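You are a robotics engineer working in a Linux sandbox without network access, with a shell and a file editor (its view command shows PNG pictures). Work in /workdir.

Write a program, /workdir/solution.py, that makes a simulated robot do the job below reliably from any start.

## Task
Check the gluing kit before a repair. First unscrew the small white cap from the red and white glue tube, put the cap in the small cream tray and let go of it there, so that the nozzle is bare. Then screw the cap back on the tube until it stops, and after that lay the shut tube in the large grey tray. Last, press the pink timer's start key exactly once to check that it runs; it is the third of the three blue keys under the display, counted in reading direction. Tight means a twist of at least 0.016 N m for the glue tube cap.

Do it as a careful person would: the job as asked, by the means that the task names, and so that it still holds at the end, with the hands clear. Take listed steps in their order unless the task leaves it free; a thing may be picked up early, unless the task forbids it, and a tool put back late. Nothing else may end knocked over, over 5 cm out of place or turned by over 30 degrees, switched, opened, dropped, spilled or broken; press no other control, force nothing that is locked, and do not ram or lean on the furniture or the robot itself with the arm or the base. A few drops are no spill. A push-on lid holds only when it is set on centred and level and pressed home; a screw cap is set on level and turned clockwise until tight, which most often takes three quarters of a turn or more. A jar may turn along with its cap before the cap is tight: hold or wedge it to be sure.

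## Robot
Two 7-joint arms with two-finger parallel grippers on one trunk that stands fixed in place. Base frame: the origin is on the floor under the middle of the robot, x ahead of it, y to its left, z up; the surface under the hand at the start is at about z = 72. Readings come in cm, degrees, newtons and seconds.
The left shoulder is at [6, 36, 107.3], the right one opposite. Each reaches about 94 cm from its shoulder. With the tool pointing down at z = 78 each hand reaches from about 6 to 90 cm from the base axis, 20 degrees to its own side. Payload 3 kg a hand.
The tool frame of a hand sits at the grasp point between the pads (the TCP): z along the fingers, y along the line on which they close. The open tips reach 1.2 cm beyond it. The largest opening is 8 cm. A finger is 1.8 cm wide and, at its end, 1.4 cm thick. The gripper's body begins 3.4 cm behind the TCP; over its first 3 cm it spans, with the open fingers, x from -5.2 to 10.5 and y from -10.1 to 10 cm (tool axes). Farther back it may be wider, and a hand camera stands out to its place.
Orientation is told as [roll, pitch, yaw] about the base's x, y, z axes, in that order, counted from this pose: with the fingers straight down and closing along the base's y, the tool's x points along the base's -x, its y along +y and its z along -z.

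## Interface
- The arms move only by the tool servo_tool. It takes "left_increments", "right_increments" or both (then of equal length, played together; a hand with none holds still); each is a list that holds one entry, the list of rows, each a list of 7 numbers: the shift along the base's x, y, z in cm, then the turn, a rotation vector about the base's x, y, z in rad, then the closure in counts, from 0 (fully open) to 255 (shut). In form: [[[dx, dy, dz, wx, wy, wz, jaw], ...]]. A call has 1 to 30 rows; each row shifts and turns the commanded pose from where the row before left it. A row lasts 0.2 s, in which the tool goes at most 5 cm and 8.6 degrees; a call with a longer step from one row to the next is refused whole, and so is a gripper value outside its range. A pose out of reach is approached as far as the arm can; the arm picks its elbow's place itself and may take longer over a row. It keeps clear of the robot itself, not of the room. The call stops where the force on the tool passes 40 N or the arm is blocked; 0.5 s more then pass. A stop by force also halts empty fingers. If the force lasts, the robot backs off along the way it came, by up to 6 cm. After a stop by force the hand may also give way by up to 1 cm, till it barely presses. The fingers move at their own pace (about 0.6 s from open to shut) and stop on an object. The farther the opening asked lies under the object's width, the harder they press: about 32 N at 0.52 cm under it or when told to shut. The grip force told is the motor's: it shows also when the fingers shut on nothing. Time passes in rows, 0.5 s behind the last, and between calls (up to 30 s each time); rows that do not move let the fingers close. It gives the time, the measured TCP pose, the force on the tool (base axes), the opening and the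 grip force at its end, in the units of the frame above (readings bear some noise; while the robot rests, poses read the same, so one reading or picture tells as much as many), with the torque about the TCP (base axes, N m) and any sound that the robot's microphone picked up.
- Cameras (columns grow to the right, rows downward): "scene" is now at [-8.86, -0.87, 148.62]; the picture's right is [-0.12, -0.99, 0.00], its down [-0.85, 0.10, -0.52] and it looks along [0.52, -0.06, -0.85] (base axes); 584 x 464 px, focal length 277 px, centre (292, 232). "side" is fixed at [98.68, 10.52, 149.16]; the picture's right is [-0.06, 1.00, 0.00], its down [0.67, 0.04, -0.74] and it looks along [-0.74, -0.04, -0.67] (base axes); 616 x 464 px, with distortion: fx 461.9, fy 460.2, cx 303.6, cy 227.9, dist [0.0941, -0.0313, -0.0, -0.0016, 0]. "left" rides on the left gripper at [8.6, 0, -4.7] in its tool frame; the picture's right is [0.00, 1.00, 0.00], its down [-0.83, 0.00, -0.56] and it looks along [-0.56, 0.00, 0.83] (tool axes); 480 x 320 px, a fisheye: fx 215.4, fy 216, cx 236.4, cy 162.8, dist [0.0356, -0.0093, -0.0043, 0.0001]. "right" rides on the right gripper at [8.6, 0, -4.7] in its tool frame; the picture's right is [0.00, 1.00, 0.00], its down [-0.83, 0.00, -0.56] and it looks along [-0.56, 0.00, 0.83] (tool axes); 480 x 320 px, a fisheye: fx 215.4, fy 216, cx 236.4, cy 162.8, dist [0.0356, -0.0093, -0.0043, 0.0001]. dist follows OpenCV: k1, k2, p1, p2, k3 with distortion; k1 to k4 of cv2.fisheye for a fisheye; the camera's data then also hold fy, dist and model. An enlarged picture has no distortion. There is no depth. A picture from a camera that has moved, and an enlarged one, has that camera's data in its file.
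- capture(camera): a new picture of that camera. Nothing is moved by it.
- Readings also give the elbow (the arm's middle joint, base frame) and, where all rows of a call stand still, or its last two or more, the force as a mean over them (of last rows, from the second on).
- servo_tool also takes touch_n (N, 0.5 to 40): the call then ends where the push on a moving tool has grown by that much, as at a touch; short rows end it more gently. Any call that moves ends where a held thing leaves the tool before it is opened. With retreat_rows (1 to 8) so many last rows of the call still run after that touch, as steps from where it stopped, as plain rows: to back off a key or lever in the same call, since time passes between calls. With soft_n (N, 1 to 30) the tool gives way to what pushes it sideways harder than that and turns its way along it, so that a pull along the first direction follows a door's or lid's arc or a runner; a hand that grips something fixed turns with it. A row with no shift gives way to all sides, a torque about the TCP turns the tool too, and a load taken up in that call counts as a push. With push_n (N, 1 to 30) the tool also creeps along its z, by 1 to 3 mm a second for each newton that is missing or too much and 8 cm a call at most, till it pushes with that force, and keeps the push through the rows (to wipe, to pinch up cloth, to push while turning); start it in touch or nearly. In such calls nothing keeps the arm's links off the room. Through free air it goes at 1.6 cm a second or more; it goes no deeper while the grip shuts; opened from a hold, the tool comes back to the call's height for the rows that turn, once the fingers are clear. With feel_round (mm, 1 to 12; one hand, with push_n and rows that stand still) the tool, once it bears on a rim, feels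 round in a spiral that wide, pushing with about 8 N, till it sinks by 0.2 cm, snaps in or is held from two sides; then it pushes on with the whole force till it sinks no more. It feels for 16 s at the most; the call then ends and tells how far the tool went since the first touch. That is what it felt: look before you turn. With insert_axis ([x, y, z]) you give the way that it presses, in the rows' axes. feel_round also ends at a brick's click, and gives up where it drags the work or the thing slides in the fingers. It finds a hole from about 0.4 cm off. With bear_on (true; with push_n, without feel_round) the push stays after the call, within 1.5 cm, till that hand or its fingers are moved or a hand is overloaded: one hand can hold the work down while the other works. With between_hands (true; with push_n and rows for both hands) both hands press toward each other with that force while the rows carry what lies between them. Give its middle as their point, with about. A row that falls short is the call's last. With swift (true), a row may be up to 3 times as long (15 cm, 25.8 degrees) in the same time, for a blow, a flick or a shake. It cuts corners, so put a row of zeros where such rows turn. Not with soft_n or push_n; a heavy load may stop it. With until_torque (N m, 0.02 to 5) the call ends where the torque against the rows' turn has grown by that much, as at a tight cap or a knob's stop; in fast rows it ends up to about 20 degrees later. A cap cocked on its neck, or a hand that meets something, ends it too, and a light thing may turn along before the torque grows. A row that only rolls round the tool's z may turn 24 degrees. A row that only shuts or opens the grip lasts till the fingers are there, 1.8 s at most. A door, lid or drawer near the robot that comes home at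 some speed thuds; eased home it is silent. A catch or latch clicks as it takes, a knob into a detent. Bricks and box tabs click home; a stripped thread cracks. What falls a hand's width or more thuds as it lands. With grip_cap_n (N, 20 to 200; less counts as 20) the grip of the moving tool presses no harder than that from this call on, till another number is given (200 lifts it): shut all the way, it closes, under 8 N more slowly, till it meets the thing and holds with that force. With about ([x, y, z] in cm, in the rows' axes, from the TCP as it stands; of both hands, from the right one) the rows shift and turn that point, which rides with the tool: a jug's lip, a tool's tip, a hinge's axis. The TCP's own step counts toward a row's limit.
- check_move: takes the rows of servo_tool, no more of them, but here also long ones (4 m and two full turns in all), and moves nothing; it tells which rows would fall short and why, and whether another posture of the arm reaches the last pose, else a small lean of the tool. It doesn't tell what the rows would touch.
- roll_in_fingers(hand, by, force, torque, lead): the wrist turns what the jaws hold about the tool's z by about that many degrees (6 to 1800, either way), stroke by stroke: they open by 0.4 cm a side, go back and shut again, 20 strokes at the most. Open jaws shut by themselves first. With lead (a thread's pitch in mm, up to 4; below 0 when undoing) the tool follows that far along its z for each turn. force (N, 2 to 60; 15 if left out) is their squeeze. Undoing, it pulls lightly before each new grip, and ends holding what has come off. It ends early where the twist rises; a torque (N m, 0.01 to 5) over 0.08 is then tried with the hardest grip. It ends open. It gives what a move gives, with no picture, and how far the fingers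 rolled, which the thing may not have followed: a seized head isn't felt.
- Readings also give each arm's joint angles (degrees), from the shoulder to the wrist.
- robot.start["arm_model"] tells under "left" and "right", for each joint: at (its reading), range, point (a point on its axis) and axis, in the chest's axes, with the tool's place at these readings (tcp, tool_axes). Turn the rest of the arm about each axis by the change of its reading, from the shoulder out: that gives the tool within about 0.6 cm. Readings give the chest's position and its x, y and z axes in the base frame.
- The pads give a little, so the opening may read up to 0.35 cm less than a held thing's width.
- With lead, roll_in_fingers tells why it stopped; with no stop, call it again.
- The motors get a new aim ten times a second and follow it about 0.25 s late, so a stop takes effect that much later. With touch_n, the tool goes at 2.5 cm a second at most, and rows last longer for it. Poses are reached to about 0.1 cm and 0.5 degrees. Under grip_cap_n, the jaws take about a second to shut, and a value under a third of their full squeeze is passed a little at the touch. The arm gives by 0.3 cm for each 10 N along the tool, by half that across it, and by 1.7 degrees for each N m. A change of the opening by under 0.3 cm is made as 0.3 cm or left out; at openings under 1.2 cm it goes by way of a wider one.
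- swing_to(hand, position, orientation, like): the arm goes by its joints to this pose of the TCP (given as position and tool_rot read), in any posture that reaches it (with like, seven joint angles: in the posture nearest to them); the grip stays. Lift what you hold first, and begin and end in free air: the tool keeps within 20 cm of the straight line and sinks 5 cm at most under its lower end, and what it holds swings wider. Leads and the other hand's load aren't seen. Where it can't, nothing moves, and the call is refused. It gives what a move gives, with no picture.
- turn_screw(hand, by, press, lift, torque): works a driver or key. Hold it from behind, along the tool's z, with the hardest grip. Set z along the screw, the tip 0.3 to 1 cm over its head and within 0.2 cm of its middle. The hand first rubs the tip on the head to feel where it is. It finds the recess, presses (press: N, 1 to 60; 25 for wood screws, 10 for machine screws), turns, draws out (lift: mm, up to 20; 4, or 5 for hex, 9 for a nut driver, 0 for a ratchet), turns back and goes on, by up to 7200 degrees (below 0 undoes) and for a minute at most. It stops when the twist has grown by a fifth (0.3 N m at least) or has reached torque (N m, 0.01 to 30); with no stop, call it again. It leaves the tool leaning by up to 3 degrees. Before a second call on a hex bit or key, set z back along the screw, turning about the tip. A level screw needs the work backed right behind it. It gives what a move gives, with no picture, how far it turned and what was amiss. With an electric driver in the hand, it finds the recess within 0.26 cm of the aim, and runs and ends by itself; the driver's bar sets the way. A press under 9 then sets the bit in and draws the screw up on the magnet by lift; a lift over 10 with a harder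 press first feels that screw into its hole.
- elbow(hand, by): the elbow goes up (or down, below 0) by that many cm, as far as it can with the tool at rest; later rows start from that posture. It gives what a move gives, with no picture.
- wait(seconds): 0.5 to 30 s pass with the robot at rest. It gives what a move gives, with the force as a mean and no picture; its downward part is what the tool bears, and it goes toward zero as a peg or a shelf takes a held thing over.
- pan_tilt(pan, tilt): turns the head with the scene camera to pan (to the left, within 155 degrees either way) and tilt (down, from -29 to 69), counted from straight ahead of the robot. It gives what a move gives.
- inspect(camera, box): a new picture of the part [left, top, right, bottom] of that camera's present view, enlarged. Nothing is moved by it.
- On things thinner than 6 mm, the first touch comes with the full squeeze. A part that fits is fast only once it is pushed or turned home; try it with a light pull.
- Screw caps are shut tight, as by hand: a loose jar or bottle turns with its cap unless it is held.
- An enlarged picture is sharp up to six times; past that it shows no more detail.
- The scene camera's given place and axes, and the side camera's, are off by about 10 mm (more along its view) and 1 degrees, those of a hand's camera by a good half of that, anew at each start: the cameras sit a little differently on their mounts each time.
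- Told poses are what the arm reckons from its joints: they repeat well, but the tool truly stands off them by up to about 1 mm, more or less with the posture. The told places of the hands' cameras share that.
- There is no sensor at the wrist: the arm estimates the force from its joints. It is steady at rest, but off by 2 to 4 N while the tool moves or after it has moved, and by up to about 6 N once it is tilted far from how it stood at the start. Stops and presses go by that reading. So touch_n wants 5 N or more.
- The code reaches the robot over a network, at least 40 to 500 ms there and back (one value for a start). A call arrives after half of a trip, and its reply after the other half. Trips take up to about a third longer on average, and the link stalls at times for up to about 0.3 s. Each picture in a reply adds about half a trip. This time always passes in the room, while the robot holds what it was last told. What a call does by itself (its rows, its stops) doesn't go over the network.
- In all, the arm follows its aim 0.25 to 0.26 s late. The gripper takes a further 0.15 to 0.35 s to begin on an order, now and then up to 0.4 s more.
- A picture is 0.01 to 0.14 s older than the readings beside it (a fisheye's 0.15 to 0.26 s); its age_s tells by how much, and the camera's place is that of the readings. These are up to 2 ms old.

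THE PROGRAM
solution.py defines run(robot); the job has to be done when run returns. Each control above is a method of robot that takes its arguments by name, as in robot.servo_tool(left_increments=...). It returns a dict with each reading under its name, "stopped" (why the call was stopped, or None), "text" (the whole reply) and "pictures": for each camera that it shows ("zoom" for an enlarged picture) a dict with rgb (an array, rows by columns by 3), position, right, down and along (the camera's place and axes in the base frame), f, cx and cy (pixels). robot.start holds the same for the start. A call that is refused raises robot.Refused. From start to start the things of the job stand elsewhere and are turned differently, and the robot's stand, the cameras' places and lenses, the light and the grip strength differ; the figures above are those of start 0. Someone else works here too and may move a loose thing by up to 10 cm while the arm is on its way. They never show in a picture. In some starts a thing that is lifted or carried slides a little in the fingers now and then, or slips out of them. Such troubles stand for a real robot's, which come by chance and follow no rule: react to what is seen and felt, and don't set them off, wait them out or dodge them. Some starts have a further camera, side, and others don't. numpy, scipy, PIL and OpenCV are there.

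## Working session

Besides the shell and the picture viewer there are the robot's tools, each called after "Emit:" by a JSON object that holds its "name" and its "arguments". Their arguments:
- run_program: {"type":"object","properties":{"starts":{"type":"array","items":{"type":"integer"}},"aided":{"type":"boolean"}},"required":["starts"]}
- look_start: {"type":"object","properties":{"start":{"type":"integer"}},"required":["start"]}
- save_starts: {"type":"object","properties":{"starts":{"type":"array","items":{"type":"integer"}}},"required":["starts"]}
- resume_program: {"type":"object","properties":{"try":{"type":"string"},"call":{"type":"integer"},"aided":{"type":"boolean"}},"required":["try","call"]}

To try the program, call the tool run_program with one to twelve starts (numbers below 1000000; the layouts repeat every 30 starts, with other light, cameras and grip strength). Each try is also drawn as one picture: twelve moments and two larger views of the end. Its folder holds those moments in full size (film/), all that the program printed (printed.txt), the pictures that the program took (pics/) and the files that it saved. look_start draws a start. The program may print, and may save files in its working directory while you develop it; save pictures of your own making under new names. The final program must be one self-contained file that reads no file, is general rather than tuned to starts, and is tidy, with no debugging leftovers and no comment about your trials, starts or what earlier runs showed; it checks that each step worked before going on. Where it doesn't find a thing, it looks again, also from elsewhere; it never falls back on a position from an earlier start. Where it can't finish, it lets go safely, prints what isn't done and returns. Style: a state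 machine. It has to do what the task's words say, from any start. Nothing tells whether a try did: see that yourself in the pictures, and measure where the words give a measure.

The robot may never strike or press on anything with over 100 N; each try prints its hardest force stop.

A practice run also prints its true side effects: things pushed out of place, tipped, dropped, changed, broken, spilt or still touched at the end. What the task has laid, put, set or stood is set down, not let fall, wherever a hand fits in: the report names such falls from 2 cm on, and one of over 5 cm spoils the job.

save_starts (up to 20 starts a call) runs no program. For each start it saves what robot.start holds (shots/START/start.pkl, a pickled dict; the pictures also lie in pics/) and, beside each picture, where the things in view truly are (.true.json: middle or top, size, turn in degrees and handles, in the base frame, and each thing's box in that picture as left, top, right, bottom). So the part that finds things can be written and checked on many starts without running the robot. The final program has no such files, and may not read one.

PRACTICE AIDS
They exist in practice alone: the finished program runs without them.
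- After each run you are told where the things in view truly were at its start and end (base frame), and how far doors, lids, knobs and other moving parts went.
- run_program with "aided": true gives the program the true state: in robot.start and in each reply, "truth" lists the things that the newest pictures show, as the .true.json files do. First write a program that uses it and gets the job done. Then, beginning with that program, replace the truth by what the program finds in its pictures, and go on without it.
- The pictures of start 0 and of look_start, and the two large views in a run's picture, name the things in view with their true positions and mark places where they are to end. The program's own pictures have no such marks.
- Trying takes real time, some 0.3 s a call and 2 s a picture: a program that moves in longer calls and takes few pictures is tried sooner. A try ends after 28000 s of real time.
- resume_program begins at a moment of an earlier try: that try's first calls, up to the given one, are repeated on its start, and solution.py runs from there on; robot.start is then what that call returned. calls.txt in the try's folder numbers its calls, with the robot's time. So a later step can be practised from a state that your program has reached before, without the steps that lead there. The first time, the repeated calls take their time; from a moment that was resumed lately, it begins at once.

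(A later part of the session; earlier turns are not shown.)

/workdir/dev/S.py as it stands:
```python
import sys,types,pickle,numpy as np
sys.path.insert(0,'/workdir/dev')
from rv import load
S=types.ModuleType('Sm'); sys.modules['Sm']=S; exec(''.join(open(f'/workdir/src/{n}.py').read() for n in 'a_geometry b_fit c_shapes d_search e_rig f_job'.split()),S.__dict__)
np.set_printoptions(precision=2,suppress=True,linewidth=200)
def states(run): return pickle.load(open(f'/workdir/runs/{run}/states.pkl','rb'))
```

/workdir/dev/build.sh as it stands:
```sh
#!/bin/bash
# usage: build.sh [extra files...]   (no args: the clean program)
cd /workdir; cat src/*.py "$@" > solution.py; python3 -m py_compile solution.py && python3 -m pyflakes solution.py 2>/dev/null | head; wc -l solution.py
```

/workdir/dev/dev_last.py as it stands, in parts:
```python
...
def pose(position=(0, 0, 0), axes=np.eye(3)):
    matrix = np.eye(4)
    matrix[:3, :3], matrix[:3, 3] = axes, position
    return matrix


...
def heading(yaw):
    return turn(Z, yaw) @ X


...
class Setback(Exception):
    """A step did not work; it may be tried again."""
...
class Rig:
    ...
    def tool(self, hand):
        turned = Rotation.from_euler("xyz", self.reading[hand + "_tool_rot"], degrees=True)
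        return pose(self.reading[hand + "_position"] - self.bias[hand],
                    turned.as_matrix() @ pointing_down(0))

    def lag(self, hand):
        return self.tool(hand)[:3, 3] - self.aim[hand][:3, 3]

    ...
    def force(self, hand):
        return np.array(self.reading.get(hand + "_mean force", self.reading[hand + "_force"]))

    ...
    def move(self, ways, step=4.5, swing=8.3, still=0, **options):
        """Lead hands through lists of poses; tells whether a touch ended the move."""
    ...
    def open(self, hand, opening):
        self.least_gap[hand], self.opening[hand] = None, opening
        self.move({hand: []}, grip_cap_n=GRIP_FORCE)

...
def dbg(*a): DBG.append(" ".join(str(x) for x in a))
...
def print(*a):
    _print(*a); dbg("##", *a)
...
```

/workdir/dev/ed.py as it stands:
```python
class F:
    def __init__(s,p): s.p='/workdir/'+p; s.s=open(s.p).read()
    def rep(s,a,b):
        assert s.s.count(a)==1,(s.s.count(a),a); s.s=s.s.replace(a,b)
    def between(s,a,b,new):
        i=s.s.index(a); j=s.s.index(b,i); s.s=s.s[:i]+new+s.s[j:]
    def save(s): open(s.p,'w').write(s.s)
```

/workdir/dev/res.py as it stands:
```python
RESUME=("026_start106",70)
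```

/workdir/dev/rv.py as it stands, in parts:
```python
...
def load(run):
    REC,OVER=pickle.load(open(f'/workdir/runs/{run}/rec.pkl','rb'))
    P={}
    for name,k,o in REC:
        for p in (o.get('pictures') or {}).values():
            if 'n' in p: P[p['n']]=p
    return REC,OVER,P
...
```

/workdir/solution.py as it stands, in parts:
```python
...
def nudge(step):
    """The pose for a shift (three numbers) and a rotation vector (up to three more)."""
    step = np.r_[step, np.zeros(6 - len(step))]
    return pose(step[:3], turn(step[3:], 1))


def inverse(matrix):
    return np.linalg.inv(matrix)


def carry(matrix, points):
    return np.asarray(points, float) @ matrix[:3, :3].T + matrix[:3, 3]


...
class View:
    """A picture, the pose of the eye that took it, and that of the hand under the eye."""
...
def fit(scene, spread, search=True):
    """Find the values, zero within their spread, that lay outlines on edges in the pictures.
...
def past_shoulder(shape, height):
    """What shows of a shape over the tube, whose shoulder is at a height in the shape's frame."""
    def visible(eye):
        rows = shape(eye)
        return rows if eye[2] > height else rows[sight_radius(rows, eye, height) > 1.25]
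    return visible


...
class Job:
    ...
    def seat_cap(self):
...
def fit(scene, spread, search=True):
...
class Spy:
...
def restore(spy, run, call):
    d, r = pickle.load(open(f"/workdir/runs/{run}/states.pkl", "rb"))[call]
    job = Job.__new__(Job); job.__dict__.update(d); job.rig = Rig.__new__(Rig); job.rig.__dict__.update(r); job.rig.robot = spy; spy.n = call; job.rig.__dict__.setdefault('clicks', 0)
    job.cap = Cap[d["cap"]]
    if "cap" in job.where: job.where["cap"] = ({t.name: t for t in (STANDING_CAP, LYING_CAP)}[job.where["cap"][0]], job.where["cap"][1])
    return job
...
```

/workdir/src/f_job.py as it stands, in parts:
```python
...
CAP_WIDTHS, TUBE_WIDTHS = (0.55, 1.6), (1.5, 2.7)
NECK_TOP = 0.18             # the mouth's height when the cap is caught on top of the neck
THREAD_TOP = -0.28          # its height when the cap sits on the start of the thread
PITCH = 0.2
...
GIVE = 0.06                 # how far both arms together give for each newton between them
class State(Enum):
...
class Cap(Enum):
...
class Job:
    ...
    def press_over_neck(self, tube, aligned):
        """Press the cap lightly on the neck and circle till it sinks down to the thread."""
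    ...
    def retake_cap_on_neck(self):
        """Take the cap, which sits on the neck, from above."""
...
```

Emit:
{"name": "resume_program", "arguments": {"try": "026_start106", "call": 70, "aided": true}}

```text
start 106: the program ran to its end; ended at 349 s after 118 calls; force stops 0; side effects: glue tube is still touched; glue tube/cap is still touched; picture: runs/027_start106/film.png
truly, at the start (base frame, cm): glue tube middle [43.0, 9.9, 72.8], turned -90.0 degrees; glue tube cap middle [36.8, 9.8, 73.3], turned -90.0 degrees; screw tray top [51.3, -0.1, 72.2], turned -165.0 degrees; scrap tray top [46.3, -20.9, 72.2], turned 89.0 degrees; timer start key middle [55.4, 30.0, 74.3], slid to -0.0 (shut 0.0, open 0.2); timer minute key middle [55.4, 34.0, 74.3], slid to -0.0 (shut 0.0, open 0.2); timer second key middle [55.4, 32.0, 74.3], slid to -0.0 (shut 0.0, open 0.2); pink kitchen timer middle [58.0, 32.0, 74.3], turned -90.0 degrees; test lamp cord middle [73.2, 36.9, 74.7]; scrap tray middle [46.3, -20.9, 74.5], turned 89.0 degrees; screw tray middle [51.3, -0.1, 72.9], turned -165.0 degrees; test lamp plug middle [78.4, 28.0, 76.5], turned -86.0 degrees; soldering iron plug middle [78.8, 23.0, 76.5], turned -86.0 degrees; power strip middle [79.1, 19.2, 73.6], turned -86.0 degrees; test lamp holder middle [77.0, 55.0, 75.1], turned -90.0 degrees; power strip switch middle [79.6, 11.8, 75.4], turned to -0.0 degrees (shut 0.0, open 24.0)
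truly, at the end (base frame, cm): glue tube middle [53.4, 6.4, 86.6], turned -176.0 degrees; glue tube cap middle [53.5, 6.4, 96.3], turned -170.0 degrees; screw tray top [51.3, -0.1, 72.2], turned -165.0 degrees; scrap tray top [46.3, -20.9, 72.2], turned 89.0 degrees; timer start key middle [55.4, 30.0, 74.3], slid to -0.0 (shut 0.0, open 0.2); screw tray middle [51.3, -0.1, 72.9], turned -165.0 degrees; timer second key middle [55.4, 32.0, 74.3], slid to -0.0 (shut 0.0, open 0.2); power strip switch middle [79.6, 11.8, 75.4], turned to -0.0 degrees (shut 0.0, open 24.0); pink kitchen timer middle [58.0, 32.0, 74.3], turned -90.0 degrees; timer minute key middle [55.4, 34.0, 74.3], slid to -0.0 (shut 0.0, open 0.2); scrap tray middle [46.3, -20.9, 74.5], turned 89.0 degrees; power strip middle [79.1, 19.2, 73.6], turned -86.0 degrees; soldering iron plug middle [78.8, 23.0, 76.5], turned -86.0 degrees; test lamp plug middle [78.4, 28.0, 76.5], turned -86.0 degrees; red-ringed circuit board middle [83.5, -5.1, 72.7], turned -84.0 degrees; test lamp cord middle [73.2, 36.9, 74.7]
truly, parts that move: timer start key slides from 0 (shut) to 2 (open) mm: -0 at the start, -0 to -0 on the way, -0 at the end; timer minute key slides from 0 (shut) to 2 (open) mm: -0 at the start, -0 to -0 on the way, -0 at the end; timer second key slides from 0 (shut) to 2 (open) mm: -0 at the start, -0 to -0 on the way, -0 at the end; power strip switch turns from 0 (shut) to 24 (open) degrees: -0 at the start, -0 to -0 on the way, -0 at the end; blue notebook cover turns from 0 (shut) to 180 (open) degrees: -0 at the start, -0 to -0 on the way, -0 at the end
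96 s: SEAT_CAP
0 0 old in calls 8 [-0.06  0.01 -0.23] | new in calls 8 [ 0.02 -0.04 -0.21]
0.1 0 old in calls 11 [ 0.09 -0.03 -0.27] | new in calls 6 [ 0.06 -0.   -0.26]
0.1 120 old FAIL calls 11 None | new in calls 11 [-0.02  0.09 -0.37]
0.1 240 old in calls 9 [-0.01 -0.09 -0.37] | new in calls 10 [-0.12 -0.07 -0.34]
0.18 60 old FAIL calls 3 None | new FAIL calls 3 None
0.18 180 old in calls 11 [-0.2   0.03 -0.38] | new in calls 6 [-0.16  0.03 -0.33]
0.18 300 old FAIL calls 3 None | new FAIL calls 3 None
Traceback (most recent call last):
  File "solution.py", line 1798, in run
    job = restore(Spy(robot), *RESUME) if RESUME else Job(Spy(robot)); prepare(job); job.run()
                                                                                     ~~~~~~~^^
  File "solution.py", line 904, in run
    getattr(self, state.name.lower())()
    ~~~~~~~~~~~~~~~~~~~~~~~~~~~~~~~~~^^
  File "solution.py", line 1388, in seat_cap
    self.press_over_neck(tube, pose(tube[:3, 3] - cap[:3, 3] + rig.lag(LEFT)) @ rig.aim[LEFT])
    ~~~~~~~~~~~~~~~~~~~~^^^^^^^^^^^^^^^^^^^^^^^^^^^^^^^^^^^^^^^^^^^^^^^^^^^^^^^^^^^^^^^^^^^^^^
  File "solution.py", line 1849, in _exp
    raise Stop
<run_path>.Stop
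```

```bash
cd /workdir && python3 - <<'E'
import re
for l in open('runs/027_start106/dbg.txt'):
    if l.startswith('##'): print(l.strip()[:110]); continue
    if 'press_over_neck' in l or '_exp' in l:
        v=re.findall(r'\[([^\]]*)\]',l); 
        if len(v)<4: continue
        p=[float(x) for x in v[0].split()]; fl=[float(x) for x in v[1].split()]; fr=[float(x) for x in v[3].split()]
        print('(%.0f,%.0f,%.2f L%.1f R%.1f)'%(100*(p[0]-53.45),100*(p[1]-6.63),p[2]-93,fl[2],fr[2]),end=' ')
E
```

```text
## 96 s: SEAT_CAP
(2,10,1.57 L0.8 R1.0) (1,9,0.79 L0.0 R1.1) (5,1,0.50 L7.8 R-6.9) (6,-4,0.49 L9.3 R-8.4) (4,-8,0.45 L9.3 R-8.1) (-1,-2,0.14 L2.7 R-2.1) (-6,2,0.06 L4.0 R-3.4) (3,7,2.73 L-0.4 R1.3) (-1,6,1.61 L-0.0 R1.2) (1,9,0.77 L-0.7 R1.2) (8,-2,0.44 L7.1 R-6.7) (8,-4,0.44 L6.2 R-6.4) (3,-3,0.17 L4.2 R-4.5) (1,-1,0.12 L1.5 R-1.2) (2,-3,0.08 L4.0 R-3.6) (-4,5,2.70 L-0.6 R0.0) ## 0 0 old in calls 8 [-0.06  0.01 -0.23] | new in calls 8 [ 0.02 -0.04 -0.21]
(9,6,1.57 L-0.4 R0.1) (9,8,0.73 L-0.5 R0.1) (12,2,0.49 L6.6 R-7.0) (15,-2,0.51 L6.5 R-6.8) (17,-6,0.44 L7.4 R-6.6) (11,-5,0.45 L7.2 R-6.8) (10,-7,0.43 L6.4 R-6.1) (9,-8,0.39 L5.4 R-6.1) (8,-2,0.10 L-0.8 R0.2) (9,-2,0.02 L1.6 R-2.3) (-3,7,2.69 L0.1 R-0.2) (7,4,1.59 L1.2 R-0.2) (10,6,0.74 L0.4 R-0.3) (6,2,0.12 L5.0 R-5.0) (7,1,0.08 L0.4 R0.5) (6,1,0.03 L2.8 R-1.4) (-3,5,2.70 L0.9 R0.8) ## 0.1 0 old in calls 11 [ 0.09 -0.03 -0.27] | new in calls 6 [ 0.06 -0.   -0.26]
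(-5,13,1.60 L0.9 R1.2) (-4,14,0.76 L0.4 R1.1) (-1,6,0.41 L6.3 R-5.0) (-1,8,0.44 L6.9 R-5.9) (-3,7,0.43 L6.2 R-4.8) (-4,9,0.42 L6.9 R-6.1) (-4,3,0.39 L6.7 R-5.6) (-6,5,0.37 L6.4 R-5.6) (-6,1,0.37 L5.9 R-3.9) (-7,3,0.33 L6.5 R-4.0) (-8,15,3.27 L0.3 R1.2) (-6,14,1.54 L0.6 R1.2) (-4,14,0.80 L0.6 R1.2) (-5,9,0.32 L4.6 R-3.1) (0,10,0.34 L4.3 R-4.3) (-2,13,0.34 L4.6 R-4.0) (-1,15,0.32 L3.5 R-3.1) (-1,11,0.31 L3.9 R-3.2) (-1,8,0.03 L-1.7 R2.6) (-5,7,-0.05 L0.0 R0.8) (-2,10,-0.08 L1.3 R-0.2) (-6,6,2.74 L0.0 R0.6) ## 0.1 120 old FAIL calls 11 None | new in calls 11 [-0.02  0.09 -0.37]
(-2,-6,1.58 L0.1 R0.6) (-8,-1,0.73 L1.1 R0.4) (-1,-5,0.31 L5.0 R-3.1) (-3,-3,0.31 L4.9 R-4.4) (-4,-3,0.31 L4.7 R-3.8) (-6,-6,0.05 L-2.7 R3.2) (-2,-6,-0.03 L0.0 R1.2) (-1,-8,-0.08 L1.8 R-0.5) (1,6,2.67 L-0.8 R1.4) (-6,-3,1.59 L-0.6 R1.2) (-5,-5,0.79 L-1.0 R1.2) (0,-11,0.33 L3.3 R-2.5) (0,-6,0.34 L3.3 R-3.5) (-3,-7,0.33 L3.1 R-3.7) (-2,-2,0.35 L2.7 R-3.1) (-8,-7,0.02 L-2.7 R2.1) (-11,-6,-0.03 L-0.1 R-0.4) (-12,-6,-0.05 L1.5 R-2.0) (-3,4,2.66 L-0.7 R0.2) ## 0.1 240 old in calls 9 [-0.01 -0.09 -0.37] | new in calls 10 [-0.12 -0.07 -0.34]
(9,20,1.56 L1.2 R0.2) (13,16,1.03 L6.4 R-4.6) (4,22,3.28 L0.1 R0.1) (7,22,1.54 L-0.4 R0.1) (11,16,1.03 L4.6 R-4.8) (7,20,3.29 L-0.7 R0.3) ## 0.18 60 old FAIL calls 3 None | new FAIL calls 3 None
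(-17,2,1.61 L-0.0 R0.3) (-16,4,0.78 L0.4 R0.3) (-19,1,0.33 L5.2 R-4.5) (-14,-4,0.34 L5.6 R-4.2) (-16,-3,0.34 L5.3 R-4.0) (-16,1,0.33 L4.4 R-4.3) (-17,-4,0.32 L4.8 R-4.2) (-16,-4,0.17 L-1.8 R2.2) (-20,5,-0.07 L0.9 R-0.1) (-20,4,-0.09 L2.0 R-1.2) (-1,2,2.71 L-1.1 R1.3) (-17,7,1.54 L-0.3 R1.5) (-17,8,0.73 L-0.1 R1.5) (-15,4,0.32 L4.3 R-2.6) (-16,4,0.15 L0.4 R0.5) (-16,4,-0.04 L1.2 R-0.3) (0,6,2.64 L-0.9 R0.7) ## 0.18 180 old in calls 11 [-0.2   0.03 -0.38] | new in calls 6 [-0.16  0.03 -0.33]
(5,-14,1.59 L-0.6 R0.6) (11,-18,1.03 L5.2 R-4.0) (7,-9,3.24 L-1.6 R0.6) (7,-8,1.56 L-0.2 R0.6) (10,-13,1.02 L5.0 R-5.0) (7,-13,3.24 L-0.2 R0.1) ## 0.18 300 old FAIL calls 3 None | new FAIL calls 3 None
## Traceback (most recent call last):
```

```bash
cd /workdir && cat > /tmp/e5.py <<'E'
import sys; sys.path.insert(0,'/workdir/dev')
from ed import F
f=F('src/f_job.py')
f.between('''    def press_over_neck(''','''    def retake_cap_on_neck(''','''    def press_over_neck(self, tube, aligned):
        """Lower the cap to the start of the thread; wherever it is caught, circle till it sinks."""
        rig = self.rig

        def push_at(*places, step=0.3):
            """Lead the mouth through places in the tube's frame; gives the push at the last."""
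            way = [pose(tube[:3, :3] @ place) @ aligned for place in places]
            rig.move({LEFT: way}, step=step, still=2)
            return (rig.lag(LEFT)[2] / GIVE - rig.force(RIGHT)[2]) / 2

        def sinks_to(height):
            push = push_at(height * Z) - unloaded
            for radius in np.arange(0.15, 0.37, 0.03):
                if push > 2:
                    light = (height + max(push - 3, 0) * GIVE) * Z      # so that it can slide
                    circle = [light + radius * heading(angle) for angle in range(0, 560, 40)]
                    push = push_at(light, *circle, light, height * Z) - unloaded
            return push <= 2

        unloaded = push_at(2.4 * Z, 1.3 * Z, step=0.6)
        if sinks_to(NECK_TOP + 0.3) and sinks_to(THREAD_TOP + 0.11):
            for height in THREAD_TOP - np.arange(0.1, 0.5, 0.1):
                if push_at(height * Z) > unloaded + 1.3:
                    return
        push_at(3 * Z, step=1.2)
        raise Setback("the cap does not find the thread")

''')
f.save()
E
python3 /tmp/e5.py
cat > dev/exp_seat.py <<'E'

_new = Job.press_over_neck
class Stop(Exception): pass
def _exp(self, tube, aligned):
    rig = self.rig
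    for r, a in ((0, 0), (0.18, 60), (0.18, 300), (0.1, 0), (0.1, 120), (0.1, 240), (0.18, 180), (0.2, 0), (0.2, 120), (0.2, 240)):
        n0 = rig.robot.n
        try:
            _new(self, tube, pose(r * heading(a)) @ aligned); ok = "in"
            at = rig.tool(LEFT)[:3, 3] - aligned[:3, 3]
            rig.move({LEFT: [pose(2.4 * Z) @ aligned]}, step=0.6)
        except Setback as e:
            ok = "FAIL"; at = None
        print(r, a, ok, "calls", rig.robot.n - n0, at)
Job.press_over_neck = _exp
_seat = Job.seat_cap
def _s(self):
    _seat(self); self.next_state = lambda: State.DONE; self.finish = lambda: None
Job.seat_cap = _s
E
dev/build.sh dev/hooks.py dev/res.py dev/exp_seat.py
```

```text
1823 solution.py
```

Emit:
{"name": "resume_program", "arguments": {"try": "026_start106", "call": 70, "aided": true}}

```text
start 106: the program ran to its end; ended at 401 s after 118 calls; force stops 0; side effects: glue tube is still touched; glue tube/cap is still touched; picture: runs/028_start106/film.png
truly, at the start (base frame, cm): glue tube middle [43.0, 9.9, 72.8], turned -90.0 degrees; glue tube cap middle [36.8, 9.8, 73.3], turned -90.0 degrees; screw tray top [51.3, -0.1, 72.2], turned -165.0 degrees; scrap tray top [46.3, -20.9, 72.2], turned 89.0 degrees; timer start key middle [55.4, 30.0, 74.3], slid to -0.0 (shut 0.0, open 0.2); timer minute key middle [55.4, 34.0, 74.3], slid to -0.0 (shut 0.0, open 0.2); timer second key middle [55.4, 32.0, 74.3], slid to -0.0 (shut 0.0, open 0.2); pink kitchen timer middle [58.0, 32.0, 74.3], turned -90.0 degrees; test lamp cord middle [73.2, 36.9, 74.7]; scrap tray middle [46.3, -20.9, 74.5], turned 89.0 degrees; screw tray middle [51.3, -0.1, 72.9], turned -165.0 degrees; test lamp plug middle [78.4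, 28.0, 76.5], turned -86.0 degrees; soldering iron plug middle [78.8, 23.0, 76.5], turned -86.0 degrees; power strip middle [79.1, 19.2, 73.6], turned -86.0 degrees; test lamp holder middle [77.0, 55.0, 75.1], turned -90.0 degrees; power strip switch middle [79.6, 11.8, 75.4], turned to -0.0 degrees (shut 0.0, open 24.0)
truly, at the end (base frame, cm): glue tube middle [53.5, 5.1, 86.1], turned -175.0 degrees; glue tube cap middle [53.3, 6.4, 96.3], turned -170.0 degrees; screw tray top [51.3, -0.1, 72.2], turned -165.0 degrees; scrap tray top [46.3, -20.9, 72.2], turned 89.0 degrees; timer start key middle [55.4, 30.0, 74.3], slid to -0.0 (shut 0.0, open 0.2); screw tray middle [51.3, -0.1, 72.9], turned -165.0 degrees; timer second key middle [55.4, 32.0, 74.3], slid to -0.0 (shut 0.0, open 0.2); power strip switch middle [79.6, 11.8, 75.4], turned to -0.0 degrees (shut 0.0, open 24.0); pink kitchen timer middle [58.0, 32.0, 74.3], turned -90.0 degrees; timer minute key middle [55.4, 34.0, 74.3], slid to -0.0 (shut 0.0, open 0.2); scrap tray middle [46.3, -20.9, 74.5], turned 89.0 degrees; power strip middle [79.1, 19.2, 73.6], turned -86.0 degrees; soldering iron plug middle [78.8, 23.0, 76.5], turned -86.0 degrees; test lamp plug middle [78.4, 28.0, 76.5], turned -86.0 degrees; red-ringed circuit board middle [83.5, -5.1, 72.7], turned -84.0 degrees; test lamp cord middle [73.2, 36.9, 74.7]
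truly, parts that move: timer start key slides from 0 (shut) to 2 (open) mm: -0 at the start, -0 to -0 on the way, -0 at the end; timer minute key slides from 0 (shut) to 2 (open) mm: -0 at the start, -0 to -0 on the way, -0 at the end; timer second key slides from 0 (shut) to 2 (open) mm: -0 at the start, -0 to -0 on the way, -0 at the end; power strip switch turns from 0 (shut) to 24 (open) degrees: -0 at the start, -0 to -0 on the way, -0 at the end; blue notebook cover turns from 0 (shut) to 180 (open) degrees: -0 at the start, -0 to -0 on the way, -0 at the end; yellow notebook cover turns from 0 (shut) to 180 (open) degrees: -0 at the start, -0 to -0 on the way, -0 at the end
96 s: SEAT_CAP
0 0 in calls 7 [-0.   -0.01 -0.15]
0.18 60 in calls 10 [ 0.05  0.07 -0.19]
0.18 300 FAIL calls 11 None
0.1 0 FAIL calls 20 None
0.1 120 FAIL calls 12 None
0.1 240 in calls 11 [-0.06 -0.09 -0.33]
0.18 180 FAIL calls 8 None
0.2 0 FAIL calls 8 None
0.2 120 FAIL calls 8 None
0.2 240 FAIL calls 8 None
```

```bash
cd /workdir && cat > dev/seatlog.py <<'E'
import re,sys
x0=None
for l in open(f'/workdir/runs/{sys.argv[1]}/dbg.txt'):
    if l.startswith('##'): print(l.strip()[:80]); continue
    if 'push_at' in l or '_exp' in l:
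        v=re.findall(r'\[([^\]]*)\]',l); 
        if len(v)<4: continue
        p=[float(x) for x in v[0].split()]; fl=[float(x) for x in v[1].split()]; fr=[float(x) for x in v[3].split()]
        if x0 is None: x0=p
        print('(%.0f,%.0f,%.2f F%.1f y%.1f g%s)'%(100*(p[0]-x0[0]),100*(p[1]-x0[1]),p[2]-x0[2]+1.3,(fl[2]-fr[2])/2,fl[1],re.findall(r' g ([\d.]+)',l)[1]),end=' ')
E
python3 dev/seatlog.py 028_start106
```

```text
## 96 s: SEAT_CAP
(0,0,1.30 F-0.7 y-1.1 g2.34) (0,0,0.46 F-0.7 y-0.2 g2.34) (3,-9,0.21 F7.0 y0.6 g2.34) (5,-12,0.22 F7.5 y-1.0 g2.34) (-2,-3,-0.09 F0.7 y-0.8 g2.34) (0,-5,-0.15 F4.5 y-0.7 g2.34) (-4,0,2.44 F-0.9 y-0.7 g2.34) ## 0 0 in calls 7 [-0.   -0.01 -0.15]
(7,14,1.29 F-0.9 y-1.1 g2.34) (8,12,0.48 F-0.9 y-1.3 g2.34) (12,9,0.25 F6.6 y-1.2 g2.34) (16,6,0.24 F7.7 y-0.8 g2.34) (16,8,0.24 F7.8 y-0.9 g2.34) (0,10,-0.10 F2.2 y-1.3 g2.34) (0,11,-0.11 F3.3 y-1.6 g2.34) (2,12,-0.11 F2.0 y-2.0 g2.34) (5,3,-0.19 F4.3 y-1.0 g2.34) (2,-6,2.48 F-0.9 y-0.8 g2.34) ## 0.18 60 in calls 10 [ 0.05  0.07 -0.19]
(6,-18,1.33 F-0.9 y-0.2 g2.34) (12,-20,0.90 F7.9 y0.2 g2.34) (14,-19,0.89 F7.9 y-0.6 g2.34) (16,-19,0.89 F7.1 y-0.3 g2.34) (16,-18,0.89 F6.2 y0.4 g2.34) (21,-16,0.88 F7.3 y0.1 g2.34) (19,-12,0.87 F6.7 y0.0 g2.34) (20,-12,0.86 F5.9 y1.3 g2.34) (20,-16,0.81 F6.0 y0.4 g2.34) (18,-14,0.79 F5.5 y0.4 g2.32) (4,-13,2.98 F-0.1 y-0.6 g2.32) ## 0.18 300 FAIL calls 11 None
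(8,-1,1.33 F-0.4 y0.1 g2.32) (12,-6,0.77 F5.4 y0.0 g2.32) (9,-2,0.80 F5.0 y-1.3 g2.32) (13,-2,0.78 F5.2 y-1.4 g2.32) (13,-4,0.76 F5.4 y-0.4 g2.32) (15,-1,0.74 F5.3 y-0.2 g2.32) (15,-1,0.73 F3.6 y1.0 g2.32) (13,1,0.67 F3.7 y0.1 g2.32) (10,0,0.65 F2.3 y0.4 g2.3) (10,0,0.58 F2.1 y0.2 g2.3) (16,-8,0.42 F11.4 y0.5 g2.3) (15,-9,0.42 F10.9 y1.2 g2.3) (16,-8,0.38 F10.9 y1.6 g2.3) (16,-9,0.35 F11.2 y1.0 g2.3) (14,-3,0.31 F10.4 y0.2 g2.3) (18,-5,0.27 F9.4 y0.5 g2.3) (18,-4,0.19 F8.3 y0.8 g2.26) (18,1,0.16 F7.0 y1.0 g2.26) (15,1,0.16 F6.2 y1.2 g2.26) (8,1,3.00 F-0.8 y-0.5 g2.24) ## 0.1 0 FAIL calls 20 None
(-4,8,1.34 F-1.0 y-0.1 g2.24) (-5,6,0.46 F-1.0 y-0.1 g2.24) (0,7,0.14 F5.0 y-0.4 g2.24) (0,6,0.17 F4.5 y-0.9 g2.24) (-1,4,0.15 F5.2 y-0.8 g2.24) (1,3,0.15 F5.5 y0.1 g2.24) (1,7,0.11 F5.7 y0.5 g2.24) (2,9,0.09 F4.7 y1.1 g2.24) (1,13,0.06 F4.2 y0.7 g2.24) (2,13,0.02 F4.0 y1.2 g2.24) (3,14,-0.01 F3.5 y0.4 g2.24) (-11,8,2.97 F-0.5 y-0.1 g2.24) ## 0.1 120 FAIL calls 12 None
(-7,-7,1.27 F-0.4 y0.3 g2.24) (2,-14,0.95 F7.9 y0.8 g2.24) (-2,-12,0.69 F3.1 y1.3 g2.24) (1,-11,0.69 F2.8 y1.0 g2.24) (-4,-3,0.60 F2.3 y-0.2 g2.24) (-6,-8,0.51 F2.0 y0.3 g2.24) (-1,-9,0.23 F8.1 y2.2 g2.26) (-2,-5,0.11 F6.6 y2.4 g2.26) (-6,-11,-0.17 F-0.1 y-0.9 g2.24) (-6,-13,-0.33 F0.9 y-1.6 g2.24) (-5,-3,2.42 F0.3 y-1.1 g2.24) ## 0.1 240 in calls 11 [-0.06 -0.09 -0.33]
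(-15,-2,1.30 F0.4 y0.0 g2.24) (-15,0,0.51 F0.4 y-0.4 g2.24) (-19,-4,-0.13 F1.1 y-1.0 g2.24) (-19,-6,-0.32 F1.6 y-1.4 g2.24) (-21,-3,-0.44 F1.4 y-1.1 g2.22) (-20,-6,-0.51 F1.5 y-1.2 g2.22) (-22,-1,-0.64 F1.5 y-1.6 g2.22) (-22,1,3.03 F-0.8 y-0.1 g2.22) ## 0.18 180 FAIL calls 8 None
(17,1,1.29 F-0.2 y-0.5 g2.22) (19,1,0.49 F-0.3 y-0.4 g2.22) (20,1,-0.14 F-0.3 y-0.1 g2.22) (24,1,-0.36 F-0.2 y-0.3 g2.22) (23,2,-0.48 F0.0 y-0.3 g2.22) (26,0,-0.58 F0.3 y-0.7 g2.22) (24,-1,-0.64 F1.0 y-1.0 g2.22) (21,7,2.98 F-0.2 y-0.6 g2.22) ## 0.2 0 FAIL calls 8 None
(-11,14,1.30 F-0.1 y-0.7 g2.22) (-9,17,0.46 F-0.0 y-1.2 g2.22) (-6,16,-0.14 F-0.1 y-1.4 g2.22) (-8,16,-0.32 F0.7 y-1.8 g2.22) (-7,14,-0.39 F1.1 y-2.2 g2.22) (-10,9,-0.57 F1.6 y-2.3 g2.22) (-11,18,-0.65 F1.6 y-2.8 g2.22) (-11,18,3.02 F-0.5 y-0.9 g2.24) ## 0.2 120 FAIL calls 8 None
(-9,-17,1.29 F-0.5 y-0.8 g2.24) (-7,-17,0.43 F-0.5 y-0.8 g2.24) (-12,-17,-0.15 F-0.1 y-0.9 g2.24) (-10,-17,-0.35 F-0.2 y-0.6 g2.24) (-9,-16,-0.48 F-0.1 y-0.6 g2.24) (-10,-16,-0.56 F-0.1 y-0.8 g2.24) (-10,-16,-0.67 F-0.1 y-0.6 g2.24) (-12,-14,2.97 F-0.4 y-1.0 g2.24) ## 0.2 240 FAIL calls 8 None
```

```bash
cd /workdir && cat > /tmp/e6.py <<'E'
import sys; sys.path.insert(0,'/workdir/dev')
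from ed import F
f=F('src/f_job.py')
f.between('''    def press_over_neck(''','''    def retake_cap_on_neck(''','''    def press_over_neck(self, tube, aligned):
        """Lower the cap over the nozzle and the neck, down to the start of the thread."""
        rig, aside = self.rig, np.zeros(3)

        def push_at(*places, step=0.35):
            """Lead the mouth through places in the tube's frame; gives the push at the last."""
            way = [pose(tube[:3, :3] @ place) @ aligned for place in places]
            rig.move({LEFT: way}, step=step, still=2)
            return (rig.lag(LEFT)[2] / GIVE - rig.force(RIGHT)[2]) / 2

        def sinks(top, bottom, spacing, taps):
            """Tap along a spiral till the cap goes down freely; it will not slide under load."""
            nonlocal aside
            centre, way = aside, []
            for tap in range(taps):
                aside = centre + spacing * tap ** 0.5 * heading(137.5 * tap)
                if push_at(*way, aside + top * Z, aside + bottom * Z) < unloaded + 2.2:
                    return True
                way = [aside + top * Z]
            return False

        unloaded = push_at(2.4 * Z, 1.3 * Z, step=0.6)
        if sinks(1.3, OVER_NECK, 0.12, 8) and sinks(OVER_NECK, THREAD_TOP + 0.14, 0.042, 26):
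            for height in THREAD_TOP - np.arange(0.1, 0.5, 0.1):
                if push_at(aside + height * Z) > unloaded + 1.3:
                    return
        push_at(aside + 3 * Z, step=1.2)
        raise Setback("the cap does not find the thread")

''')
f.rep('''NECK_TOP = 0.18             # the mouth's height when the cap is caught on top of the neck
''','''OVER_NECK = 0.52            # the mouth's height with the nozzle in the cap, clear of the neck
''')
f.save()
E
python3 /tmp/e6.py; grep -n NECK_TOP src/*.py
cat > dev/exp_seat.py <<'E'

_new = Job.press_over_neck
OFF = [None]
def _exp(self, tube, aligned):
    rig = self.rig; r, a = OFF[0]; n0 = rig.robot.n
    try:
        _new(self, tube, pose(r * heading(a)) @ aligned); ok = "in"
        at = rig.tool(LEFT)[:3, 3] - aligned[:3, 3]
        rig.move({LEFT: [pose(3 * Z) @ rig.aim[LEFT]]}, step=0.6)
    except Setback as e:
        ok = "FAIL"; at = None
    print(r, a, ok, "calls", rig.robot.n - n0, at)
Job.press_over_neck = _exp
_seat = Job.seat_cap
def _s(self):
    for OFF[0] in ((0, 0), (0.1, 0), (0.1, 120), (0.1, 240), (0.18, 300), (0.18, 60), (0.18, 180)):
        self.cap = Cap.UPRIGHT
        try: _seat(self)
        except Setback as e: print(e)
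    self.next_state = lambda: State.DONE; self.finish = lambda: None
Job.seat_cap = _s
E
dev/build.sh dev/hooks.py dev/res.py dev/exp_seat.py
```

```text
1827 solution.py
```

Emit:
{"name": "resume_program", "arguments": {"try": "026_start106", "call": 70, "aided": true}}

```text
start 106: the program ran to its end; ended at 351 s after 190 calls; force stops 0; side effects: glue tube is still touched; glue tube/cap is still touched; picture: runs/029_start106/film.png
truly, at the start (base frame, cm): glue tube middle [43.0, 9.9, 72.8], turned -90.0 degrees; glue tube cap middle [36.8, 9.8, 73.3], turned -90.0 degrees; screw tray top [51.3, -0.1, 72.2], turned -165.0 degrees; scrap tray top [46.3, -20.9, 72.2], turned 89.0 degrees; timer start key middle [55.4, 30.0, 74.3], slid to -0.0 (shut 0.0, open 0.2); timer minute key middle [55.4, 34.0, 74.3], slid to -0.0 (shut 0.0, open 0.2); timer second key middle [55.4, 32.0, 74.3], slid to -0.0 (shut 0.0, open 0.2); pink kitchen timer middle [58.0, 32.0, 74.3], turned -90.0 degrees; test lamp cord middle [73.2, 36.9, 74.7]; scrap tray middle [46.3, -20.9, 74.5], turned 89.0 degrees; screw tray middle [51.3, -0.1, 72.9], turned -165.0 degrees; test lamp plug middle [78.4, 28.0, 76.5], turned -86.0 degrees; soldering iron plug middle [78.8, 23.0, 76.5], turned -86.0 degrees; power strip middle [79.1, 19.2, 73.6], turned -86.0 degrees; test lamp holder middle [77.0, 55.0, 75.1], turned -90.0 degrees; power strip switch middle [79.6, 11.8, 75.4], turned to -0.0 degrees (shut 0.0, open 24.0)
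truly, at the end (base frame, cm): glue tube middle [53.4, 6.4, 86.7], turned -174.0 degrees; glue tube cap middle [53.2, 6.5, 96.0], turned -170.0 degrees; screw tray top [51.3, -0.1, 72.2], turned -165.0 degrees; scrap tray top [46.3, -20.9, 72.2], turned 89.0 degrees; timer start key middle [55.4, 30.0, 74.3], slid to -0.0 (shut 0.0, open 0.2); screw tray middle [51.3, -0.1, 72.9], turned -165.0 degrees; timer second key middle [55.4, 32.0, 74.3], slid to -0.0 (shut 0.0, open 0.2); power strip switch middle [79.6, 11.8, 75.4], turned to -0.0 degrees (shut 0.0, open 24.0); pink kitchen timer middle [58.0, 32.0, 74.3], turned -90.0 degrees; timer minute key middle [55.4, 34.0, 74.3], slid to -0.0 (shut 0.0, open 0.2); scrap tray middle [46.3, -20.9, 74.5], turned 89.0 degrees; power strip middle [79.1, 19.2, 73.6], turned -86.0 degrees; soldering iron plug middle [78.8, 23.0, 76.5], turned -86.0 degrees; test lamp plug middle [78.4, 28.0, 76.5], turned -86.0 degrees; red-ringed circuit board middle [83.5, -5.1, 72.7], turned -84.0 degrees; test lamp cord middle [73.2, 36.9, 74.7]
truly, parts that move: timer start key slides from 0 (shut) to 2 (open) mm: -0 at the start, -0 to -0 on the way, -0 at the end; timer minute key slides from 0 (shut) to 2 (open) mm: -0 at the start, -0 to -0 on the way, -0 at the end; timer second key slides from 0 (shut) to 2 (open) mm: -0 at the start, -0 to -0 on the way, -0 at the end; power strip switch turns from 0 (shut) to 24 (open) degrees: -0 at the start, -0 to -0 on the way, -0 at the end; blue notebook cover turns from 0 (shut) to 180 (open) degrees: -0 at the start, -0 to -0 on the way, -0 at the end; yellow notebook cover turns from 0 (shut) to 180 (open) degrees: -0 at the start, -0 to -0 on the way, -0 at the end
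96 s: SEAT_CAP
0 0 in calls 10 [-0.05 -0.07 -0.21]
0.1 0 in calls 7 [ 0.01  0.   -0.19]
0.1 120 FAIL calls 29 None
0.1 240 in calls 5 [-0.03 -0.09 -0.2 ]
0.18 300 in calls 16 [ 0.04 -0.1  -0.19]
0.18 60 in calls 20 [-0.09 -0.04 -0.19]
0.18 180 in calls 16 [-0.05 -0.02 -0.23]
```

```bash
cd /workdir; cat > dev/seatlog.py <<'E'
import re,sys
x0=None
for l in open(f'/workdir/runs/{sys.argv[1]}/dbg.txt'):
    if l.startswith('##'): print(l.strip()[:80]); continue
    if 'fit' in l and 'sight_cap_and_neck<' in l and l.startswith('   fit'): print(re.sub(r'\s+',' ',l[l.index(' v '):])); continue
    if 'push_at' in l:
        v=re.findall(r'\[([^\]]*)\]',l); 
        if len(v)<4: continue
        p=[float(x) for x in v[0].split()]; fl=[float(x) for x in v[1].split()]; fr=[float(x) for x in v[3].split()]
        if x0 is None: x0=p
        print('(%.0f,%.0f,%.2f F%.1f)'%(100*(p[0]-x0[0]),100*(p[1]-x0[1]),p[2]-x0[2]+1.3,(fl[2]-fr[2])/2),end=' ')
E
python3 dev/seatlog.py 029_start106
```

```text
## 96 s: SEAT_CAP
 v [ 0. 0.04 -0.07 -0.3 -0.07 -0.39 0.1 -0.19 0.08 0.06 0.01 0.07 0.16 2.2 ] sh [0.67 0.65 0.66 0.67 0.58 0.27 0.67] 
(0,0,1.30 F-0.6) (-1,1,0.54 F-0.8) (1,-3,0.19 F5.7) (4,2,0.19 F6.0) (-4,-4,0.19 F6.3) (8,-6,0.18 F6.3) (0,8,0.19 F6.1) (-7,-7,-0.10 F-0.3) (-7,-9,-0.20 F2.5) ## 0 0 in calls 10 [-0.05 -0.07 -0.21]
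 v [ 0. 0.06 -0.07 -0.1 -0.07 -0.8 0.02 -0.21 0.13 -0.01 -0.01 0.04 -0.3 1.88] sh [0.65 0.64 0.63 0.65 0.59 0.39 0.61] 
(2,-7,1.27 F-0.2) (4,-7,0.55 F0.1) (9,-12,0.18 F7.2) (8,-8,0.19 F6.6) (-8,-9,-0.14 F0.8) (-6,-10,-0.18 F3.4) ## 0.1 0 in calls 7 [ 0.01  0.   -0.19]
 v [-0.01 0.04 -0.12 -0.44 -0.07 -0.15 0.05 -0.19 0.14 0.03 0.01 0.06 0.3 1.94] sh [0.63 0.65 0.63 0.66 0.56 0.27 0.66] 
(-5,6,1.27 F0.1) (-2,4,0.51 F0.2) (-4,2,0.20 F7.0) (1,5,0.18 F7.0) (-9,-3,0.19 F6.3) (4,-2,0.17 F6.1) (-3,8,0.19 F5.8) (-4,-8,0.17 F5.3) (6,1,0.16 F5.8) (-10,7,0.19 F5.8) (2,-9,0.15 F7.0) (3,10,0.18 F6.8) (-14,-4,0.17 F6.8) (8,-1,0.15 F7.2) (-6,12,0.18 F5.8) (-6,-11,0.14 F5.8) (5,10,0.11 F5.2) (-14,2,0.16 F5.7) (9,-11,0.14 F5.9) (1,16,0.18 F6.1) (-9,-13,0.15 F6.0) (14,3,0.16 F6.3) (-15,12,0.18 F4.9) (2,-14,0.14 F6.3) (5,17,0.16 F6.3) (-16,-6,0.17 F6.3) (15,-11,0.13 F6.7) (-7,17,0.16 F6.1) (-18,26,2.96 F-0.2) ## 0.1 120 FAIL calls 29 None
 v [ 0.02 0.01 -0.08 -0.07 -0.05 -0.72 0.06 -0.16 0.08 -0. 0.03 0.03 0.62 1.52] sh [0.67 0.68 0.56 0.63 0.62 0.34 0.63] 
(-17,18,1.34 F-0.3) (-14,8,0.51 F-0.0) (-12,6,-0.14 F0.2) (-8,4,-0.22 F3.2) ## 0.1 240 in calls 5 [-0.03 -0.09 -0.2 ]
 v [-0.01 0.07 -0.12 -0.3 0.13 -0.49 0.02 -0.22 0.16 -0.01 0. 0.06 -0. 2.24] sh [0.6 0.66 0.58 0.64 0.57 0.27 0.65] 
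(-3,-5,1.24 F-0.6) (1,-8,0.82 F7.2) (4,9,0.41 F-0.0) (8,3,0.16 F6.9) (9,-1,0.14 F7.2) (3,-2,0.14 F7.4) (11,-5,0.13 F7.5) (7,3,0.13 F7.8) (6,-8,0.13 F8.0) (13,0,0.11 F7.1) (1,2,0.13 F7.2) (12,-9,0.13 F6.5) (9,8,0.08 F6.6) (-6,0,-0.16 F-0.1) (-5,-4,-0.27 F3.8) ## 0.18 300 in calls 16 [ 0.04 -0.1  -0.19]
 v [ 0.02 0.06 -0.1 -0.36 -0.03 -0.32 0.07 -0.19 0.17 0.05 0.01 0.08 0.29 2.44] sh [0.64 0.67 0.62 0.4 0.58 0.27 0.65] 
(11,13,1.20 F-0.7) (16,14,0.84 F7.1) (22,23,0.81 F7.3) (-9,12,0.42 F-0.8) (-4,8,0.13 F6.4) (1,9,0.12 F7.3) (-6,3,0.11 F7.0) (2,7,0.13 F7.6) (-7,16,0.14 F6.3) (-7,-2,0.12 F7.1) (5,8,0.13 F8.1) (-14,11,0.12 F7.3) (0,-6,0.11 F7.6) (-2,24,0.13 F7.2) (-12,5,0.13 F6.1) (5,6,0.10 F6.9) (-11,22,0.12 F6.5) (-12,-2,-0.21 F0.3) (-8,-4,-0.29 F4.2) ## 0.18 60 in calls 20 [-0.09 -0.04 -0.19]
 v [-0.04 0.06 -0.06 -0.34 0.23 -0.11 0.07 -0.21 0.1 0.03 0.01 0.06 0.01 2.27] sh [0.67 0.68 0.61 0.68 0.59 0.31 0.68] 
(-30,2,1.27 F0.1) (-27,1,0.46 F0.0) (-25,2,0.12 F5.9) (-22,1,0.11 F6.1) (-27,-2,0.13 F4.8) (-22,-7,0.12 F5.1) (-29,9,0.13 F5.2) (-31,-3,0.15 F5.3) (-17,2,0.15 F6.2) (-35,7,0.11 F5.1) (-22,-12,0.09 F5.8) (-23,14,0.13 F5.7) (-35,-3,0.10 F4.0) (-17,4,-0.14 F4.6) (-16,0,-0.26 F3.1) ## 0.18 180 in calls 16 [-0.05 -0.02 -0.23]
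```

```bash
cd /workdir && cat > dev/t_aim.py <<'E'
import sys,pickle,types,re,io,contextlib
sys.path.insert(0,'/workdir/dev')
import numpy as np
from rv import load
np.set_printoptions(precision=2,suppress=True,linewidth=200)
class End(BaseException): pass
def collect(run,base=0):
    src=open(f'/workdir/runs/{run}/solution.py').read()
    src=src.split('import os, re\nSTART')[0]
    M=types.ModuleType('M'); sys.modules['M']=M; exec(src,M.__dict__); M._print=lambda *a:None
    REC,_,_=load(run); out=[]
    calls=[int(m) for m in re.findall(r'STATE SEAT_CAP call (\d+)',open(f'/workdir/runs/{run}/dbg.txt').read())]
    st=run if not base else '026_start106'
    for c in calls:
        class R:
            start=REC[0][2]; Refused=KeyError; i=c-base
            def __getattr__(s,n):
                def f(**k):
                    s.i+=1
                    if s.i>=len(REC) or REC[s.i][0]!=n: raise End
                    return REC[s.i][2]
                return f
        r=R(); job=M.restore(M.Spy(r),st,c); orig=M.Job.sight_cap_and_neck
        def spy(guess,from_below,shown,showing):
            looks=[]; lk=job.rig.look
            job.rig.look=lambda *a:(looks.append(lk(*a)),looks[-1])[1]
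            d=dict(guess=guess,from_below=from_below,shown=shown,showing=showing,held=job.cap_in_hand.copy(),upright=job.cap.name=='UPRIGHT')
            try: return orig(job,guess,from_below,shown,showing)
            finally:
                del job.rig.look; d.update(left=looks[0],right=looks[1],i=r.i); out.append(d)
        job.sight_cap_and_neck=spy
        try: job.seat_cap()
        except (End,M.Setback): pass
    res=[]
    for d in out:   # first later reading with the mouth below the neck's top
        o0=REC[d['i']-2][2]; L0,R0=np.array(o0['left_position']),np.array(o0['right_position'])
        for n,k,o in REC[d['i']+1:]:
            if n!='servo_tool': break
            dl=np.array(o['left_position'])-L0-(np.array(o['right_position'])-R0)
            if dl[2]<-3.02:
                for key in('from_below','shown','left','right'): v=d[key]; d[key]=(v.lens,v.eye,v.tool)
                d['hit']=dl; res.append(d); break
    return res
data=[]
for run,base in(('024_start63',0),('024_start65',0),('024_start68',0),('024_start95',0),('026_start106',0),('029_start106',70)):
    some=collect(run,base); print(run,len(some)); data+=[(run,d) for d in some]
pickle.dump(data,open('/tmp/aim.pkl','wb'))
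E
python3 dev/t_aim.py && cat > dev/t_aim2.py <<'E'
import sys; sys.path.insert(0,'/workdir/dev')
from S import *
globals().update({k:v for k,v in S.__dict__.items() if not k.startswith('__')})
data=pickle.load(open('/tmp/aim.pkl','rb'))
def est(d,own,use=True):
    fb,shown,left,right=(View(*d[k]) for k in('from_below','shown','left','right')); guess=d['guess']
    cap=left.tool@d['held']; top=nozzle_shape if d['upright'] else gripped_tube_shape
    sh=carry(inverse(cap)@guess,-1.1*Z)[2]
    def scene(step):
        tube,held=guess@nudge(step[:6]),d['held']@nudge(step[9:14]); off=pose(step[6:9])
        e=[(left,top,tube),(shown,cap_shape,pose(step[14:])@off@d['showing']@held),(left,past_shoulder(cap_shape,sh),left.tool@held),(right,past_shoulder(mouth_shape,sh),off@left.tool@held),(left,gripped_tube_shape,tube),(right,gripped_tube_shape,off@tube),(fb,gripped_tube_shape,off@tube)]
        if not use: del e[1]
        return [(v,s,inverse(v.eye)@p) for v,s,p in e]
    step,shs=fit(scene,(0.12,0.12,0.15,0.6,0.8,2,0.1,0.1,0.1,0.12,0.04,0.12,1,2,own,own,own))
    t=guess@nudge(step[:6]); c=left.tool@d['held']@nudge(step[9:14])
    mouth=carry(inverse(t),c[:3,3]+d['hit'])
    return mouth,step[14:],shs[-2],step[13]
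for run,d in data:
    print(run[4:],' | '.join('%s %s %.2f t%.1f'%((100*m).round().astype(int),(100*o).round().astype(int) if k==1 else '',s,t) for k,(m,o,s,t) in enumerate((est(d,1e-4),est(d,0.08),est(d,1e-4,False)))))
E
python3 dev/t_aim2.py
```

```text
024_start63 1
024_start65 1
024_start68 1
024_start95 1
026_start106 1
029_start106 6
start63 [ -3  -1 -27]  0.45 t1.0 | [ -5   3 -29] [-2 -5 -2] 0.45 t0.9 | [ -5  11 -36]  0.46 t-1.2
start65 [  0   0 -26]  0.45 t1.6 | [ -2  -1 -25] [7 0 4] 0.50 t1.3 | [ -1  -1 -26]  0.50 t0.3
start68 [ -4   1 -24]  0.54 t-0.1 | [  0   0 -19] [ 0  4 -3] 0.54 t-0.2 | [  0   0 -19]  0.54 t-0.0
start95 [ -4  -3 -17]  0.56 t1.0 | [  0  -1 -11] [-5  4 -5] 0.57 t1.4 | [  0  -1 -11]  0.57 t0.6
start106 [  9   5 -20]  0.32 t2.4 | [ 10   5 -27] [ 4 -2  2] 0.33 t2.3 | [ 11   6 -30]  0.34 t0.7
start106 [  4  -5 -14]  0.27 t2.2 | [  5  -4 -14] [0 0 0] 0.27 t2.3 | [  1  -1 -22]  0.31 t0.4
start106 [ -3  -3 -14]  0.39 t1.9 | [  2  -5 -17] [ 3 -2  1] 0.34 t2.2 | [  3  -5 -20]  0.35 t0.5
start106 [ 10  -6 -13]  0.34 t1.5 | [ 10  -7 -14] [1 0 0] 0.34 t1.6 | [  4   5 -30]  0.32 t-0.7
start106 [ 6  2 -8]  0.27 t2.2 | [  7   5 -18] [ 4 -2  3] 0.31 t2.2 | [  8   6 -22]  0.34 t0.5
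start106 [  2 -11 -10]  0.28 t2.5 | [  3  -8 -17] [ 3 -4  3] 0.30 t2.4 | [  4  -7 -21]  0.31 t0.5
start106 [  6  -5 -15]  0.31 t2.3 | [  6  -5 -17] [2 0 0] 0.31 t2.3 | [  1   7 -32]  0.33 t-0.0
```

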